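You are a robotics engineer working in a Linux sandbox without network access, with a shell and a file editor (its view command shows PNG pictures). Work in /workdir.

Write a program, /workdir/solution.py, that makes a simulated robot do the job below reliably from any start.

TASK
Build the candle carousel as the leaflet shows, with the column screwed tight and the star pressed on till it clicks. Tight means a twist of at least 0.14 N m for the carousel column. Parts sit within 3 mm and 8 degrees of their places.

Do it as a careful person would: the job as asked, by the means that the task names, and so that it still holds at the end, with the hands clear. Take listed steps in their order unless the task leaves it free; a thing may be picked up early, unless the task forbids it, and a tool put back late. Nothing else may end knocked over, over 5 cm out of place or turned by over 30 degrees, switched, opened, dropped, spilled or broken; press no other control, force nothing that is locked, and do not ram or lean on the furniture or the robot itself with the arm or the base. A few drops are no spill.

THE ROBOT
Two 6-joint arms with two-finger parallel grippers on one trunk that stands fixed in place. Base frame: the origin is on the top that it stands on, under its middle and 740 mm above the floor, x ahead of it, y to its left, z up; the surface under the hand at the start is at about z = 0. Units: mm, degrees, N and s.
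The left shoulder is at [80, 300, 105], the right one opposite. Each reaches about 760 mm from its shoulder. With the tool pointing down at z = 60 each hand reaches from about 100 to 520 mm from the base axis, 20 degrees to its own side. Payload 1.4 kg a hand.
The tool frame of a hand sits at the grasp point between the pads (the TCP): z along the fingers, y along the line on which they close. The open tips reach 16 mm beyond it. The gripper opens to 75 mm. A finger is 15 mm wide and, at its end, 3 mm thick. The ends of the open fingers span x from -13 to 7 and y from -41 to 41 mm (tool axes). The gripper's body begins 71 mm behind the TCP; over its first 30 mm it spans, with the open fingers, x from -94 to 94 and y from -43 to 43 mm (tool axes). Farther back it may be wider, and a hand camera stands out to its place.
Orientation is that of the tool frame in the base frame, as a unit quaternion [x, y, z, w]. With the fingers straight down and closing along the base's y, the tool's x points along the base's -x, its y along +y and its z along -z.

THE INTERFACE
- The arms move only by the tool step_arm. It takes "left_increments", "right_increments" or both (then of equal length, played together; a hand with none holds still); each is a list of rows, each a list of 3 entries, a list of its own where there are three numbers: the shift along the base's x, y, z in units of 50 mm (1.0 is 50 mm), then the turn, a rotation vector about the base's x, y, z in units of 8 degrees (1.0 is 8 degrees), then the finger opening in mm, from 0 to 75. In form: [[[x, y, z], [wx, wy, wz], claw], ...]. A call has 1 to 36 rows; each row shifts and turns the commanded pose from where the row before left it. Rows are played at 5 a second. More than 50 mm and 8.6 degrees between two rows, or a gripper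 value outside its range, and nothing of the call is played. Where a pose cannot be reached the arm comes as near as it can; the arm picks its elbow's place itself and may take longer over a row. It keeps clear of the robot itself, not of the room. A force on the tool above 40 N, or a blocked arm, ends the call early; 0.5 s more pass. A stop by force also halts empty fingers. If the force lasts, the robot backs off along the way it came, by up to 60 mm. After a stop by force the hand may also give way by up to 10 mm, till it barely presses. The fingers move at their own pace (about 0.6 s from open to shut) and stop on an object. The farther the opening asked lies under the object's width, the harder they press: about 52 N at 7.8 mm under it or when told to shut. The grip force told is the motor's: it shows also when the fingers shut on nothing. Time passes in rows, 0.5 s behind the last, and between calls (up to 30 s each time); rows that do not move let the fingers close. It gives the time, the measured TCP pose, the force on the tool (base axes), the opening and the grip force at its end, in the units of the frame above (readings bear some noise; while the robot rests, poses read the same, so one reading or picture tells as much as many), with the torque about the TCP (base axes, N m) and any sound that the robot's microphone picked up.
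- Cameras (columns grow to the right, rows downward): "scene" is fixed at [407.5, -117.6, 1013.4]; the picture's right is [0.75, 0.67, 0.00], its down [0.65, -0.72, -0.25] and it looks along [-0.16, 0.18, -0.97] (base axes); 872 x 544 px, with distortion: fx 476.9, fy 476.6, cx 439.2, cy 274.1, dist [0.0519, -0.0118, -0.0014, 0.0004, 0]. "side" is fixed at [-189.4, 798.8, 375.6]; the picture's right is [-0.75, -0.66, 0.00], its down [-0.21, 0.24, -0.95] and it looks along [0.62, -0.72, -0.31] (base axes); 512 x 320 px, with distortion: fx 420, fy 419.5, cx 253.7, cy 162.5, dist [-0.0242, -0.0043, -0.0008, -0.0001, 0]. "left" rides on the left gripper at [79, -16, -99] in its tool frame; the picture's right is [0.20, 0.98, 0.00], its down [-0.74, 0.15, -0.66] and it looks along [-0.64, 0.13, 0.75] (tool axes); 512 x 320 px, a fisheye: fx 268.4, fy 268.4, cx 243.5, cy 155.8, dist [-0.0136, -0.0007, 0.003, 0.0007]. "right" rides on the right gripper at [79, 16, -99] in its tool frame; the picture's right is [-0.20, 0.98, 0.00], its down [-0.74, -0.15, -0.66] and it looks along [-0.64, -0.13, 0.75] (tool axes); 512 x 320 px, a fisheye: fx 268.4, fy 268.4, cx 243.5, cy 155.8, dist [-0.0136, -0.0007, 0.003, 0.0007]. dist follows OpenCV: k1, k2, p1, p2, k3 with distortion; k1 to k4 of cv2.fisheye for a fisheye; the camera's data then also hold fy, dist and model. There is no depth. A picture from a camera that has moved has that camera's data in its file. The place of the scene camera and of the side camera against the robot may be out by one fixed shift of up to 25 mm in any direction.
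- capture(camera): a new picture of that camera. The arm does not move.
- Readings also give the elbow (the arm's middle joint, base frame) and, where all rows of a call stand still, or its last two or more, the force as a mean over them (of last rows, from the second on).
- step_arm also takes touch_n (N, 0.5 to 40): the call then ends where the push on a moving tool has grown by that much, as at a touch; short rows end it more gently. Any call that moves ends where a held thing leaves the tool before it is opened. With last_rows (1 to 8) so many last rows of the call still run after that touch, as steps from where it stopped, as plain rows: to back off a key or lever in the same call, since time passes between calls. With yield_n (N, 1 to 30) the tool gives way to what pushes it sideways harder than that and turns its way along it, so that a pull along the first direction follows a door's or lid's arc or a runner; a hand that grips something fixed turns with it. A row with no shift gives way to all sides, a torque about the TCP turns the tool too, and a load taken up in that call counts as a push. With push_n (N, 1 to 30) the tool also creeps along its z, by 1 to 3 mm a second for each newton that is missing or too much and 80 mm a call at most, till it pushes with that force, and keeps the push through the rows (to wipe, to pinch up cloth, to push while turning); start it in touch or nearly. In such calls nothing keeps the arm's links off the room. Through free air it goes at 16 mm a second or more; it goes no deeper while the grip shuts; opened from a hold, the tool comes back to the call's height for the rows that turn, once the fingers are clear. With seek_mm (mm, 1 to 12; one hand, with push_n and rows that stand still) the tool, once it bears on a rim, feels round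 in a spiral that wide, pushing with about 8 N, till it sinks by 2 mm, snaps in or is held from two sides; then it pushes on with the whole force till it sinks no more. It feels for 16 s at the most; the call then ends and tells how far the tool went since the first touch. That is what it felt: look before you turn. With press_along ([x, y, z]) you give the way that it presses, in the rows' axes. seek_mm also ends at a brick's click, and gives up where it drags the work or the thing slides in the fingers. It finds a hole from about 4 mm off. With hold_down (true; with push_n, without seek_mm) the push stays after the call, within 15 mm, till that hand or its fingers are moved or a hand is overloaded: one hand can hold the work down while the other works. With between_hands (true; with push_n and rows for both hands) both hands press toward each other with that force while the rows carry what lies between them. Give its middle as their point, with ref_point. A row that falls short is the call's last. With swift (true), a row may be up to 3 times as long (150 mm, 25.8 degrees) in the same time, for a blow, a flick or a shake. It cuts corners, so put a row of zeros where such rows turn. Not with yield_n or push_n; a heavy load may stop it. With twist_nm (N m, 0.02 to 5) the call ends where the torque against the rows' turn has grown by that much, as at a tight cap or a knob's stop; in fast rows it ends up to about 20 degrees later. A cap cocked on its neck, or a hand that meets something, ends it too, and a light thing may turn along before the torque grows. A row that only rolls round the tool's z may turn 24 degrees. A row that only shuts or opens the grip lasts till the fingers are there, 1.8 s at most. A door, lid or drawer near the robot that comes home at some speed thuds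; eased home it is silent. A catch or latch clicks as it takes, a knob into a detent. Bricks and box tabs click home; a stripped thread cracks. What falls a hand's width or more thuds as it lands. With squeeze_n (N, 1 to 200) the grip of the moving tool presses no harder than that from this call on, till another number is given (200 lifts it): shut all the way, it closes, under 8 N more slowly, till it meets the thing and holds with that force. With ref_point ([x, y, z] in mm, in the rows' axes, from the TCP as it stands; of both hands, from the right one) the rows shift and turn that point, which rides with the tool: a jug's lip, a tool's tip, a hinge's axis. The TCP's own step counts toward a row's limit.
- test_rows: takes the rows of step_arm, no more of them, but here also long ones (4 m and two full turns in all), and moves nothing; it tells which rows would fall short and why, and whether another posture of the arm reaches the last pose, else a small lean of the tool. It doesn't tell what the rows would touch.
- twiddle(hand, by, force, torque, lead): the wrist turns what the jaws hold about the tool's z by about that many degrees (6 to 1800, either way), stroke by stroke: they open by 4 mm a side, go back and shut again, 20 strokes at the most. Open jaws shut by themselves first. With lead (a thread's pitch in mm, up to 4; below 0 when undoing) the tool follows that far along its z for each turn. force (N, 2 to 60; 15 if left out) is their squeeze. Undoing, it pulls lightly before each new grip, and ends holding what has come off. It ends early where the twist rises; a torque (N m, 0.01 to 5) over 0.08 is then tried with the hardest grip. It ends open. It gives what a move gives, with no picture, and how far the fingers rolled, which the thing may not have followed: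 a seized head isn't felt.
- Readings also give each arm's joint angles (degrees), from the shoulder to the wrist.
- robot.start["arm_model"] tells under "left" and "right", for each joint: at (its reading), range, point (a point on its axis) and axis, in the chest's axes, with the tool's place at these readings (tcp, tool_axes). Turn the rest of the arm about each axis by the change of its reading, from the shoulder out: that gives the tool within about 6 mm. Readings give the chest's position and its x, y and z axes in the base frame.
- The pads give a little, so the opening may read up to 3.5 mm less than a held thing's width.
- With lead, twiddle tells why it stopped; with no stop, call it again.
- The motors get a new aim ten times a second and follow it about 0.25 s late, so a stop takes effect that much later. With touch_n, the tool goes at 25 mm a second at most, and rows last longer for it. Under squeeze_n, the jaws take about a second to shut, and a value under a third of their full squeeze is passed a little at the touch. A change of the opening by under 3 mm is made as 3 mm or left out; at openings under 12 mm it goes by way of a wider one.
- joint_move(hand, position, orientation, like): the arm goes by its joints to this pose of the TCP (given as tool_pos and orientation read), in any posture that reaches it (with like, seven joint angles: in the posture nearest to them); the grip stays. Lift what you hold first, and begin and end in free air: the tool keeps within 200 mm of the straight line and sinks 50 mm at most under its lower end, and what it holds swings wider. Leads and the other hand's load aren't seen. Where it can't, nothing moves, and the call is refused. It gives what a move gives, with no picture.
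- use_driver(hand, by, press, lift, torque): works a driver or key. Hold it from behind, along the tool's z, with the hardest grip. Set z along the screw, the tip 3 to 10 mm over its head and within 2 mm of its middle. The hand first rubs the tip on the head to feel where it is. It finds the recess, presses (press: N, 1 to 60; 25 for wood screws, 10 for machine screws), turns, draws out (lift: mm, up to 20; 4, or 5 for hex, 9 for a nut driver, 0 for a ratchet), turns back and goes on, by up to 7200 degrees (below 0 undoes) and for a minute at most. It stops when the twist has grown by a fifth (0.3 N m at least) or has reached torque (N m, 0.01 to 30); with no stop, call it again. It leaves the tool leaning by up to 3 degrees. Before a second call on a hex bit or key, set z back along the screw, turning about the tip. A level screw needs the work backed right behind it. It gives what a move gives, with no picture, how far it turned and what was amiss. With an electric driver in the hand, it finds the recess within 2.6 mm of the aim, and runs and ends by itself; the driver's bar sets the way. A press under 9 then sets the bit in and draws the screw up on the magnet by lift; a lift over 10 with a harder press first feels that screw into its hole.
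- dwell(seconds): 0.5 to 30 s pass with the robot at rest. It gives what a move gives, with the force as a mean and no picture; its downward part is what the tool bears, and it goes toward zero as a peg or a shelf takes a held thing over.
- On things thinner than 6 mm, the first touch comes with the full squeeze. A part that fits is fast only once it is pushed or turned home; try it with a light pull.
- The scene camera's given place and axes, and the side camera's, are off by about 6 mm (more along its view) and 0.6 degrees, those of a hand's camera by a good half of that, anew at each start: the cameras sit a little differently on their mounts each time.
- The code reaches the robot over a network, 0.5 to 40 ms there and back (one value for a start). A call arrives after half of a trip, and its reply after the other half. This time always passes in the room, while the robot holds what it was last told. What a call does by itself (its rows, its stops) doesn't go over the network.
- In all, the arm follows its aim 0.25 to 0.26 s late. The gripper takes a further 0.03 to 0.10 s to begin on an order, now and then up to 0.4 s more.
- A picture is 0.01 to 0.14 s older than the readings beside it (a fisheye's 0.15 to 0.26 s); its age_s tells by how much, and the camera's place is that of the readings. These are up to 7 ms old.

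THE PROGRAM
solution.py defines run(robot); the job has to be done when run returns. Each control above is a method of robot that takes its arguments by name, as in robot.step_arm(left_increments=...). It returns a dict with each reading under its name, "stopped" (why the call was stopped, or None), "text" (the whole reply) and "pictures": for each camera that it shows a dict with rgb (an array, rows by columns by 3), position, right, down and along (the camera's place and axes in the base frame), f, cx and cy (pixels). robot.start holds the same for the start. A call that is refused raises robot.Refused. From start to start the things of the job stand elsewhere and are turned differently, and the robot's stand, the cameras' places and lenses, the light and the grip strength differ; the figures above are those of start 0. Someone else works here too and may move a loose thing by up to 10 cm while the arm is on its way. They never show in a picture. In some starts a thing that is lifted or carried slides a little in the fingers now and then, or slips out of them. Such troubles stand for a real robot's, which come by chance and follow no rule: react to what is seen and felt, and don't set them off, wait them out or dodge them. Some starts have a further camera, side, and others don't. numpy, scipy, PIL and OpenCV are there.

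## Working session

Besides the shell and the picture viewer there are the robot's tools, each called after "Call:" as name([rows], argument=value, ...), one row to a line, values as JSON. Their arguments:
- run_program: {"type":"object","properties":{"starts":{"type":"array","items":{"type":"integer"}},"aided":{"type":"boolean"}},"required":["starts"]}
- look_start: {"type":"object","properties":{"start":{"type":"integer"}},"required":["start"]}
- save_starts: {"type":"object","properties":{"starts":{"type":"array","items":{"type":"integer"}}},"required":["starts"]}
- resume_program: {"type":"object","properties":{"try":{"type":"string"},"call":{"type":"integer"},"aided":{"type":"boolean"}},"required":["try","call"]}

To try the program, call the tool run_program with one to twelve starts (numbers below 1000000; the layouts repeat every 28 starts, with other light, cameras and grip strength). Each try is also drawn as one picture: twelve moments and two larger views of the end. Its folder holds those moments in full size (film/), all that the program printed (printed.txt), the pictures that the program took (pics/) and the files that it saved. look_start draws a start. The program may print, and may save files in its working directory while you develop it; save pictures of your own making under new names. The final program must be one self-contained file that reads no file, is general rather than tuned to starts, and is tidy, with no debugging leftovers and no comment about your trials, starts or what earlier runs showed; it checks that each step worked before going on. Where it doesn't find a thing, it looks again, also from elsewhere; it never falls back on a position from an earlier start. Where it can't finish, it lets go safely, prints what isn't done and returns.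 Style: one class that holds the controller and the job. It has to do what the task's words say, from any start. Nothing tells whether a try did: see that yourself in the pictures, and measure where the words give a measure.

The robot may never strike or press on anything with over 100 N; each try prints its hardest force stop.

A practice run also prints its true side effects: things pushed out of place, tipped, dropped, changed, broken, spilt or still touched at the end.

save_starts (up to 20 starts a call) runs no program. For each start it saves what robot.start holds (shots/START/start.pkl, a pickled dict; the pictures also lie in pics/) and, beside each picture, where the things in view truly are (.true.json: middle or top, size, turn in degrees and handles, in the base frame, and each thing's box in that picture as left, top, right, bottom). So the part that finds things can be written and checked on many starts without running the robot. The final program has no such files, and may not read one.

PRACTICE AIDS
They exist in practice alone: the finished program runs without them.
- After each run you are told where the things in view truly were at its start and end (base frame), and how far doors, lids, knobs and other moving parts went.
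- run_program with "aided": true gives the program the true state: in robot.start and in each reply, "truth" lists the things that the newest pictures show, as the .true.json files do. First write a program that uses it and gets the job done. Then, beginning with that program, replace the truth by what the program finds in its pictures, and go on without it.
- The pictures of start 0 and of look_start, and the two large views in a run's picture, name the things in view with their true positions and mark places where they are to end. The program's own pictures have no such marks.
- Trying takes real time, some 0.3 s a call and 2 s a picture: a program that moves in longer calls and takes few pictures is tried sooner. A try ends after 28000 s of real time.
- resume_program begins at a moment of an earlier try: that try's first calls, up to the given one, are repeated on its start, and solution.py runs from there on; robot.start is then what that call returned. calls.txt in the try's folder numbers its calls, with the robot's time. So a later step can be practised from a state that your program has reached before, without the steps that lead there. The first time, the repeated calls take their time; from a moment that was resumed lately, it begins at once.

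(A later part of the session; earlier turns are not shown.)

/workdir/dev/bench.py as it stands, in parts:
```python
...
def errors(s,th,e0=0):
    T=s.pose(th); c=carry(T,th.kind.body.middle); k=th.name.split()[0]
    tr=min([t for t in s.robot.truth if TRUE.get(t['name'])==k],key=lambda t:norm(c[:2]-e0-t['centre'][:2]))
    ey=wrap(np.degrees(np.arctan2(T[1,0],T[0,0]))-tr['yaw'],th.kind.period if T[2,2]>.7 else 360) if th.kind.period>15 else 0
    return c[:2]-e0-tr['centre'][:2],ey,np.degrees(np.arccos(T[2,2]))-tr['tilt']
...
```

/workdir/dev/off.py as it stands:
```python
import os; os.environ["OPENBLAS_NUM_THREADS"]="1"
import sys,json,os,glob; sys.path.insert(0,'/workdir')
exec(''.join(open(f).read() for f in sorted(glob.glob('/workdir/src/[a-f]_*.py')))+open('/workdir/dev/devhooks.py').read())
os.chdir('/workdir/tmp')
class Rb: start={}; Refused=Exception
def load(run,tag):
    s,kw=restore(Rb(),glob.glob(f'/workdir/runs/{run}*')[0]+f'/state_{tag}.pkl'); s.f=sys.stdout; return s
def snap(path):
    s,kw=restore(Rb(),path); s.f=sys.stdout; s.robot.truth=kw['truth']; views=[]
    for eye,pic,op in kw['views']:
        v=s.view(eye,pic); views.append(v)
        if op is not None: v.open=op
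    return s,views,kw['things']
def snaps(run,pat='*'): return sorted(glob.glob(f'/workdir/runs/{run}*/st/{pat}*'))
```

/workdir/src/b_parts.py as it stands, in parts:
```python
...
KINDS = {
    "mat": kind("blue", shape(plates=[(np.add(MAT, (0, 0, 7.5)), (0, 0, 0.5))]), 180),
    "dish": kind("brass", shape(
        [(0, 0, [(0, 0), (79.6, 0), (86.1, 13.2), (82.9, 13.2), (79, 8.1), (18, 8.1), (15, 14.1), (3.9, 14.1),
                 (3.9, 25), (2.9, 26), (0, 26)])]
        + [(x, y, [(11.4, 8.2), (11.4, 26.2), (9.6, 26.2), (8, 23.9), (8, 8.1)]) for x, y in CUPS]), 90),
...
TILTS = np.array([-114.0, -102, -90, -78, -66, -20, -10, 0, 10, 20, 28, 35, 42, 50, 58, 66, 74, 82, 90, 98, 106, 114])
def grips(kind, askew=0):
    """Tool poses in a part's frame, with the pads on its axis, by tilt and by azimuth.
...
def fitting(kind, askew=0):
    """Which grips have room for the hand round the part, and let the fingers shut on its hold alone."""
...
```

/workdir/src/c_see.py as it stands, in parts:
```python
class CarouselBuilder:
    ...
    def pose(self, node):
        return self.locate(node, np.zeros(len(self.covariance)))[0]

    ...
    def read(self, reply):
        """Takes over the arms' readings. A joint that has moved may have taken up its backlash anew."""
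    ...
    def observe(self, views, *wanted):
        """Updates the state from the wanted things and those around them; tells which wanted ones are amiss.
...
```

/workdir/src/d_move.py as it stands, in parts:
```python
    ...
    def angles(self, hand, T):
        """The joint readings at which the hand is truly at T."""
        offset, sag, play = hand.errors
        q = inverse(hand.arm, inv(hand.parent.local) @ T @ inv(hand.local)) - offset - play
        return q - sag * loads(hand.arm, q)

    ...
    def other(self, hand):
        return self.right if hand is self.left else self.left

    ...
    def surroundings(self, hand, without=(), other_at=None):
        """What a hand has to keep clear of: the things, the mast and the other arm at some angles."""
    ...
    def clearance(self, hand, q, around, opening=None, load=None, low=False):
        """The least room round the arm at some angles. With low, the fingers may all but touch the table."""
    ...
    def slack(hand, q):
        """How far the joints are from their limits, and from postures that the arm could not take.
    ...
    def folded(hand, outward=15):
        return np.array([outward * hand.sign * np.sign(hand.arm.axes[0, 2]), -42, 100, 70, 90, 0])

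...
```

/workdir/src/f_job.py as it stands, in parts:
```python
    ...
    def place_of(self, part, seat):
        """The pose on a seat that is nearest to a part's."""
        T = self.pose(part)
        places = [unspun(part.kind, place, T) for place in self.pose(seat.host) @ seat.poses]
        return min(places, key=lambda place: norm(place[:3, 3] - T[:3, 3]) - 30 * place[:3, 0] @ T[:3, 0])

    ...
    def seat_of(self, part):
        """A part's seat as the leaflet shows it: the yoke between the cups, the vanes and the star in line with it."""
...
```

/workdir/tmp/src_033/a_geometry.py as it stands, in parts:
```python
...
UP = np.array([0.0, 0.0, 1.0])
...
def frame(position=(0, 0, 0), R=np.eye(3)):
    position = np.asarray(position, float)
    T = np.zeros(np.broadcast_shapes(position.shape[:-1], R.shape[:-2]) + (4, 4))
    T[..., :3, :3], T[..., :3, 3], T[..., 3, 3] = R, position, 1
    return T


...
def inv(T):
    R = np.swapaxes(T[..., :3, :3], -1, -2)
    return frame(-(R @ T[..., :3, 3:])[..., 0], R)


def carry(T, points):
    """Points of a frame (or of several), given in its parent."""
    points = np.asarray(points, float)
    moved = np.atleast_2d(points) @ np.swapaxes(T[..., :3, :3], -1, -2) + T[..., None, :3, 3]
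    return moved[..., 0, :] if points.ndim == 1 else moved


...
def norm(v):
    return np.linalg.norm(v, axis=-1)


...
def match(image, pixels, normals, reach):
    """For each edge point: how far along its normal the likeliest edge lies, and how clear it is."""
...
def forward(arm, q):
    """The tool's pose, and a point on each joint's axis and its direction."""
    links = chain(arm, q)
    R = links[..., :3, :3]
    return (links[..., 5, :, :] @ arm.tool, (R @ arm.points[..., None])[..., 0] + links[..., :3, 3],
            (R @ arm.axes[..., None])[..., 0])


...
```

View /workdir/tmp/a.png

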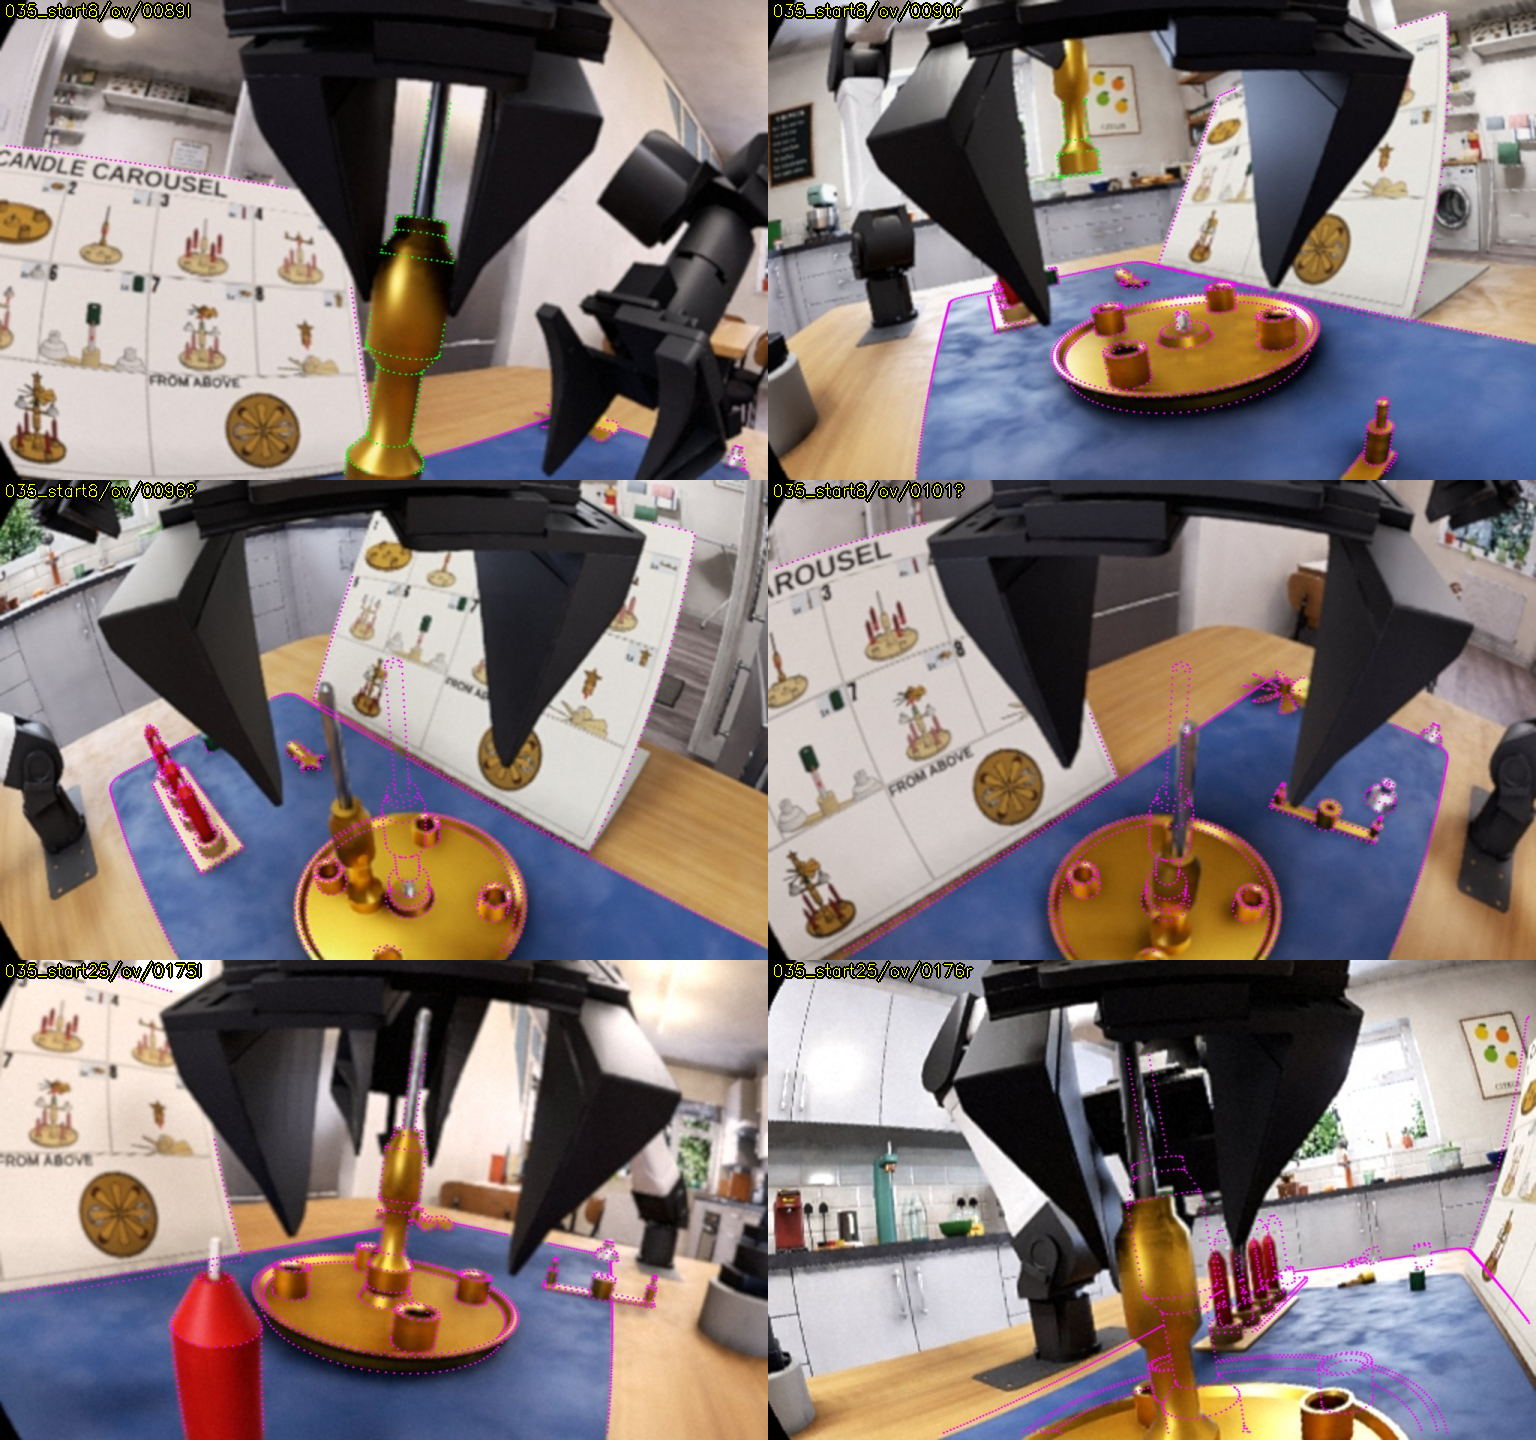

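```bash
cd /workdir && cat > tmp/st.py <<'EOF'
exec(open('/workdir/dev/off.py').read())
class U(pickle.Unpickler):
    def persistent_load(self,k): return KINDS[k]
def one(run):
    out=[]; rel={'left':[],'right':[]}; seen=set()
    for p in snaps(run,'*observe*'):
        n=p.split('/')[-1][:4]
        if n in seen: continue
        seen.add(n); d,kw,_=U(open(p,'rb')).load()
        for eye,pic,_ in kw['views']:
            if eye.name in rel:
                h=eye.parent; T=forward(h.arm,h.q)[0]; rel[eye.name].append((n,carry(inv(T),np.array(pic['position'],float)),pic.get('age_s')))
    for k,v in rel.items():
        P=np.array([x[1] for x in v]); e=norm(P-np.median(P,0))
        out.append(f"{k} {np.median(P,0)} p50 {np.median(e):.2f} p95 {np.percentile(e,95):.2f} "+' '.join(f'{v[i][0]}:{e[i]:.1f}' for i in np.flatnonzero(e>0.6)))
    return run+' '+' | '.join(out)
if __name__=='__main__':
    from multiprocessing import Pool
    with Pool(2) as p:
        for r in p.imap(one,['035_start25','035_start7','035_start2/','035_start13','034_start9','034_start25']): print(r,flush=True)
EOF
sed -i "s#runs/{run}\*/st#runs/{run}*/st#" dev/off.py; sed -i "s#'035_start2/',##" tmp/st.py; timeout 500 python tmp/st.py 2>&1 | cut -c1-400
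cat > tmp/y4.py <<'EOF'
exec(open('/workdir/dev/off.py').read())
s,views,_=snap(snaps('035_start7','0660*observe*')[0]); part=s.star; part.kind=KINDS['star by its faces']; s.observe(views,part); seat=part.seat=s.seat_of(part)
print(s.pose(part).round(1)); P=s.place_of(part,seat); print(P.round(2))
for hand in s.hands:
  print(hand.side,hand.errors[0].round(1),len(hand.refused))
  around=s.surroundings(hand,[part],s.folded(s.other(hand)))
  m=fitting(part.kind); tools=P@grips(part.kind)
  rows=np.stack([tools,tools@frame(-45*UP),tools],2); q=s.angles(hand,rows); sl=s.slack(hand,q)
  for i,j in zip(*np.nonzero(m&(sl[...,0]>-6))):
    print(' tilt',TILTS[i],'az',j*15,'slack',sl[i,j,:2].round(1),'room',s.clearance(hand,q[i,j,:2],around,24).round(1),q[i,j,0].round(),q[i,j,1].round())
EOF
python tmp/y4.py
```

```text
035_start25 left [ 79.13 -16.26 -99.76] p50 0.29 p95 0.53 0413:0.7 0432:0.7 0644:0.6 | right [ 79.27  16.43 -99.35] p50 0.23 p95 0.52 0051:0.6 0176:0.8 0680:0.6
035_start7 left [ 78.96 -16.15 -99.77] p50 0.26 p95 0.57 0227:0.6 0421:0.7 0606:0.6 0646:0.6 | right [ 79.3   16.56 -99.23] p50 0.23 p95 0.50 0473:0.8
035_start13 left [ 79.07 -16.68 -99.82] p50 0.34 p95 0.91 0055:0.6 0119:0.6 0185:0.7 0224:0.6 0243:0.7 0266:0.6 0269:1.0 0271:0.9 0274:0.9 0277:1.1 0302:0.7 0310:0.7 0313:0.8 0321:1.0 0324:0.7 0327:0.8 0330:0.8 0334:0.7 0343:0.9 0345:0.8 0348:0.9 0351:0.7 0365:0.7 0468:0.6 0549:0.7 0552:1.0 0554:0.7 0558:1.0 0561:1.0 0563:0.7 0617:0.7 | right [ 79.5   16.23 -99.17] p50 0.28 p95 0.54 0426:0.6 0511:
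034_start9 left [ 78.63 -16.32 -99.54] p50 0.34 p95 0.62 0207:0.6 0252:0.6 0291:0.7 0296:0.7 0333:0.6 0346:0.7 0349:0.6 0356:0.7 0373:0.7 0624:0.7 | right [ 79.04  16.36 -99.03] p50 0.22 p95 0.48 0129:0.9
034_start25 left [ 79.07 -16.26 -99.74] p50 0.33 p95 0.51 0629:0.6 | right [ 79.31  16.39 -99.29] p50 0.27 p95 0.62 0087:0.6 0114:0.7 0214:0.6 0307:0.7 0538:0.8 0542:0.6 0545:0.7
 660     1  look star:0.70/120 candle:0.33/11 collar:0.26/7 sur 2
[[  1.    0.1  -0.  278.4]
 [ -0.1   1.   -0.  -49.4]
 [  0.    0.    1.  192.3]
 [  0.    0.    0.    1. ]]
[[  1.     0.02  -0.   278.1 ]
 [ -0.02   1.    -0.   -49.35]
 [  0.     0.     1.   190.67]
 [  0.     0.     0.     1.  ]]
left [-0.4  0.3  0.3  3.3 -0.2 -0.4] 1
 tilt -78.0 az 180 slack [-0.4 10.9] room [ -7.6 -47.9] [  84.   11.  110.   27.  165. -118.] [ 92.  16.  98.  61. 167. -89.]
 tilt -66.0 az 180 slack [10.7 13.7] room [ -7.  -42.5] [  84.   12.   98.   49.  154. -107.] [ 90.  15.  89.  69. 155. -92.]
 tilt -20.0 az 180 slack [ -4.2 -92.1] room [19.9 77.4] [  71.   24.   54.   90.  108. -111.] [  73.   33.  -90.  108.  108. -109.]
 tilt 35.0 az 0 slack [ -3.1 -92.1] room [20.1 71.1] [ 66.  27.  45.  87. 121.  61.] [ 70.  39. -90. 108. 121.  65.]
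 tilt 42.0 az 0 slack [  3.4 -11.8] room [20.1 41.7] [ 69.  22.  56.  79. 128.  62.] [ 73.  27.  39.  94. 129.  67.]
 tilt 50.0 az 0 slack [11.1 -3.1] room [20.1 22.3] [ 72.  17.  65.  72. 136.  62.] [ 77.  20.  53.  86. 137.  69.]
 tilt 58.0 az 0 slack [18.9  3.6] room [20.   3.6] [ 75.  14.  74.  64. 144.  62.] [ 81.  16.  64.  79. 146.  72.]
 tilt 66.0 az 0 slack [26.   9.4] room [ 19.8 -11.9] [ 78.  11.  83.  55. 152.  61.] [ 84.  14.  73.  73. 154.  74.]
 tilt 74.0 az 0 slack [18.1 15. ] room [ 11.9 -24.4] [ 80.   8.  92.  43. 160.  56.] [ 87.  12.  81.  68. 163.  76.]
 tilt 82.0 az 0 slack [10.8  6.9] room [  0.9 -33.6] [ 82.   5. 103.  21. 167.  44.] [ 89.  11.  89.  61. 171.  77.]
 tilt 90.0 az 0 slack [ 6.1 -1.1] room [ -3.4 -44.1] [ 83.   4. 120. -31. 172.   8.] [ 91.   6. 105.  27. 179.  54.]
right [ 0.3  0.  -0.6  3.  -0.3 -2.4] 0
 tilt -78.0 az 180 slack [ 1.1 10.5] room [  2.8 -46.3] [  81.   -9.  131.   26.  166. -117.] [ 91.   1. 117.  71. 168. -74.]
 tilt -66.0 az 180 slack [12.8 10.3] room [  7.2 -39.9] [  81.   -7.  119.   49.  155. -105.] [ 90.  -3. 110.  73. 156. -84.]
 tilt -20.0 az 180 slack [ 2.6 -9.3] room [19.7 62.5] [  65.    2.   83.   84.  108. -112.] [  67.    5.   69.   96.  108. -109.]
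 tilt -10.0 az 180 slack [ -3.3 -16.1] room [19.4 62.5] [  60.    7.   74.   91.   99. -116.] [  61.   12.   56.  104.   99. -115.]
 tilt 20.0 az 0 slack [ -1.3 -15.8] room [19.7 62.3] [ 51.  13.  63.  88. 106.  54.] [ 53.  19.  44. 103. 106.  56.]
 tilt 28.0 az 0 slack [ 3.7 -9.3] room [19.9 61.7] [ 55.   8.  71.  82. 113.  56.] [ 58.  11.  56.  94. 114.  59.]
 tilt 35.0 az 0 slack [ 7.7 -5.1] room [20.  55.1] [ 58.   3.  78.  76. 120.  57.] [ 63.   6.  65.  89. 121.  62.]
 tilt 42.0 az 0 slack [11.9 -1.1] room [20.1 46.4] [ 62.  -0.  84.  71. 127.  59.] [ 67.   2.  73.  84. 129.  65.]
 tilt 50.0 az 0 slack [17.9  3.6] room [20.1 39.5] [ 66.  -4.  91.  65. 135.  60.] [ 72.  -2.  82.  79. 137.  69.]
 tilt 58.0 az 0 slack [24.5  7.4] room [19.9 23.4] [ 69.  -7.  98.  59. 143.  60.] [ 77.  -5.  89.  76. 146.  73.]
 tilt 66.0 az 0 slack [26.3 10.3] room [19.8  0.7] [ 73. -10. 105.  51. 152.  59.] [ 82.  -6.  96.  73. 155.  77.]
 tilt 74.0 az 0 slack [18.1 12. ] room [ 19.5 -17.9] [ 76. -13. 113.  39. 160.  54.] [ 86.  -7. 102.  71. 164.  82.]
 tilt 82.0 az 0 slack [10.7  5.9] room [ 18.  -32.1] [ 78. -16. 124.  18. 167.  42.] [ 88.  -5. 107.  73. 172.  92.]
 tilt 90.0 az 0 slack [  6.2 -56.1] room [ 13.2 -38.3] [ 80. -17. 140. -35. 172.   5.] [ 90.  14. 108. 136. 179. 174.]
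```

```bash
cd /workdir && cat > tmp/mv.py <<'EOF'
import re,glob,numpy as np
np.set_printoptions(precision=1,suppress=True,linewidth=200)
rows=[]
for f in sorted(glob.glob('runs/03[45]_*/moves.txt')):
    L=open(f.replace('moves','log')).read().split('\n'); ops=[(int(l[:4]),l.split('>')[1].split()[0]) for l in L if re.match(r'\s*\d+\s+\d+\s+> ',l)]
    for l in open(f):
        m=re.match(r'(\d+) (\w) (\d+) want \[(.*?)\] miss \[(.*?)\]',l); n=int(m[1]); w=np.array(m[4].split(),float); x=np.array(m[5].split(),float)
        op=[o for k,o in ops if k<n]; rows.append((f.split('/')[1],n,m[2],int(m[3]),op[-1] if op else '',w,x))
import collections
c=collections.defaultdict(list)
for r in rows: c[r[4]].append(abs(r[6]).max())
for k,v in c.items(): print(k,len(v),np.percentile(v,[50,90,99,100]))
for r in rows:
    if abs(r[6]).max()>2.0 and r[4] not in('lower','enter','put_down','click') and not (r[4]=='screw' and r[5][5]*0==0 and r[3]<6): print(*r)
EOF
python tmp/mv.py | cut -c1-170 | head -70
```

```text
survey 64 [0.4 0.7 0.9 1.1]
overview 494 [0.6 1.1 1.7 2.5]
find 465 [0.6 1.1 2.1 3. ]
calibrate_arm 159 [0.5 0.8 1.  1.2]
pick 1050 [0.4 0.9 1.9 3. ]
lift 166 [0.5 1.1 1.6 6.1]
come_over 474 [0.6 1.  1.5 3. ]
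enter 660 [0.3 0.5 0.9 1.7]
lower 211 [0.5 1.  2.6 2.7]
screw 699 [0.6 1.3 2.1 3. ]
release 178 [0.4 0.7 1.4 4.4]
inspect 101 [0.7 1.5 2.6 2.9]
click 24 [0.7 1.1 1.4 1.4]
back_off 19 [0.8 1.3 1.9 2. ]
put_down 24 [0.5 0.8 1.4 1.4]
034_start22 192 r 8 lift [ -0.    2.1 -10.7   8.6  -0.   -0. ] [-0.1 -1.5  6.1 -4.6 -0.1  0. ]
034_start22 606 r 16 pick [ 47.7  74.  -45.8   3.6 -72.4 -73.4] [-0.3 -2.   2.3 -3.   0.2  0.7]
034_start22 608 r 6 pick [ 4.   3.4 -2.6 -1.4  0.5  2.8] [-0.1 -1.1  1.7 -2.7  0.6  0.1]
034_start25 120 l 16 pick [-55.1 -49.   11.4   8.8   4.9  10.1] [ 1.8 -0.3  0.4 -0.   2.2  1.3]
034_start25 160 r 26 screw [ 22.1 -17.8  33.3 -31.7  91.6 125.1] [ 0.1 -0.7  1.2 -2.1 -0.9 -0.4]
034_start25 210 r 26 screw [ 22.5 -12.5  23.6 -22.9  92.8 124.8] [ 0.  -1.2  1.9 -2.5 -0.1 -1. ]
034_start25 217 r 26 screw [ 23.  -15.4  28.9 -28.4  93.8 125.1] [-0.  -1.   1.9 -3.   0.4 -1.4]
034_start25 466 l 21 find [-79.9 -34.9 -23.4   7.6 -37.1 -81.4] [ 2.1 -0.2 -0.1  0.5  1.3  1.2]
034_start9 156 r 25 screw [ 22.7 -18.5  33.5 -36.1  91.5 119.2] [-0.4 -1.   1.7 -2.7  0.2 -1.7]
034_start9 614 l 20 come_over [ 72.7 -60.3  29.7 -52.6  69.4  26.3] [ 0.3  0.6 -1.5  3.   0.7  1.6]
034_start9 632 l 8 release [ 14.2   6.  -11.   40.9  11.6  36.7] [-0.   1.6 -1.2  4.1 -0.4  4.4]
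035_start2 649 r 17 inspect [-57.8 -59.7  36.6  13.   33.   31. ] [ 2.9 -0.5  0.6  0.2  2.4  1.6]
035_start25 174 r 26 screw [ -23.3   19.8  -36.3   36.9  -95.7 -125.1] [ 0.1  1.6 -2.6  1.9 -0.   0.1]
035_start25 418 l 11 find [-38.8 -13.6 -29.9  12.4   7.6  18.2] [-2.6  0.8 -1.1 -0.1 -1.8 -1.2]
035_start25 465 l 12 find [-46.2 -16.2 -17.4  14.9   0.6   2.2] [-2.1  0.6 -0.8 -0.6 -1.4 -0.9]
035_start25 550 l 14 inspect [-73.1   1.1 -20.5  -3.3 -19.6 -26.8] [-2.6  0.4 -0.5 -0.3 -1.7 -1.7]
035_start25 597 l 12 find [-47.2 -10.5 -19.3  17.2  -1.2  -0.4] [-3.   0.7 -1.   0.  -1.7 -1.6]
035_start25 715 l 9 pick [-44.  -13.5   5.   -9.6   6.1   9.3] [-2.  -0.7  0.1 -0.3 -1.4 -0.4]
035_start5 97 r 26 screw [ 24.2 -18.4  32.4 -37.2  93.5 128.2] [-0.1 -0.8  1.4 -2.8  0.5 -0.9]
035_start5 119 r 26 screw [ 23.7 -19.4  34.2 -38.5  91.6 128.4] [-0.1 -0.6  0.9 -2.1  0.4 -1.4]
035_start5 467 l 16 inspect [-84.9   0.3 -14.8  -8.5 -23.1 -36.1] [ 2.2 -0.1 -0.   0.6  1.8  1.8]
035_start5 517 l 10 find [-45.  -17.5 -15.2  21.5   9.4   5.9] [ 2.7 -0.3 -0.1  0.1  2.5  1.6]
035_start5 587 l 27 pick [-71.2 -80.4  28.7  33.2   7.5  10.4] [ 2.5 -0.3  0.3 -0.5  2.2  1.6]
035_start5 627 l 9 pick [-46.9 -18.3   8.   -5.3   7.1   7.3] [ 2.2 -1.1  0.5  0.2  1.7  1.1]
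035_start6 372 l 17 find [-63.9 -35.4  -2.8  20.3   8.3  13.2] [-2.4 -0.1 -0.6 -0.  -1.3 -1.3]
035_start7 674 r 12 inspect [-60.1 -20.5   9.1  -0.1   7.1   5.9] [-2.2  0.2  0.  -0.2 -1.6 -1.5]
035_start7 677 l 13 inspect [-71.2  -9.7 -12.8  12.2   7.1   7. ] [ 2.1 -0.3  0.3 -0.   1.8  1.5]
035_start8 240 l 27 overview [ 87.9  85.9 -65.3  -5.1 -22.6 -22.9] [-1.1  1.2 -2.5  0.9 -0.8 -0.8]
```

```bash
cd /workdir && ls && wc -l src/*
```

```text
__pycache__
all_truth.txt
dev
final.sh
lg.sh
mk.sh
ov.sh
pics
res.sh
runs
shots
solution.py
src
start0
tmp
   354 src/a_geometry.py
   144 src/b_parts.py
   256 src/c_see.py
   297 src/d_move.py
   273 src/e_find.py
   516 src/f_job.py
  1840 total
```

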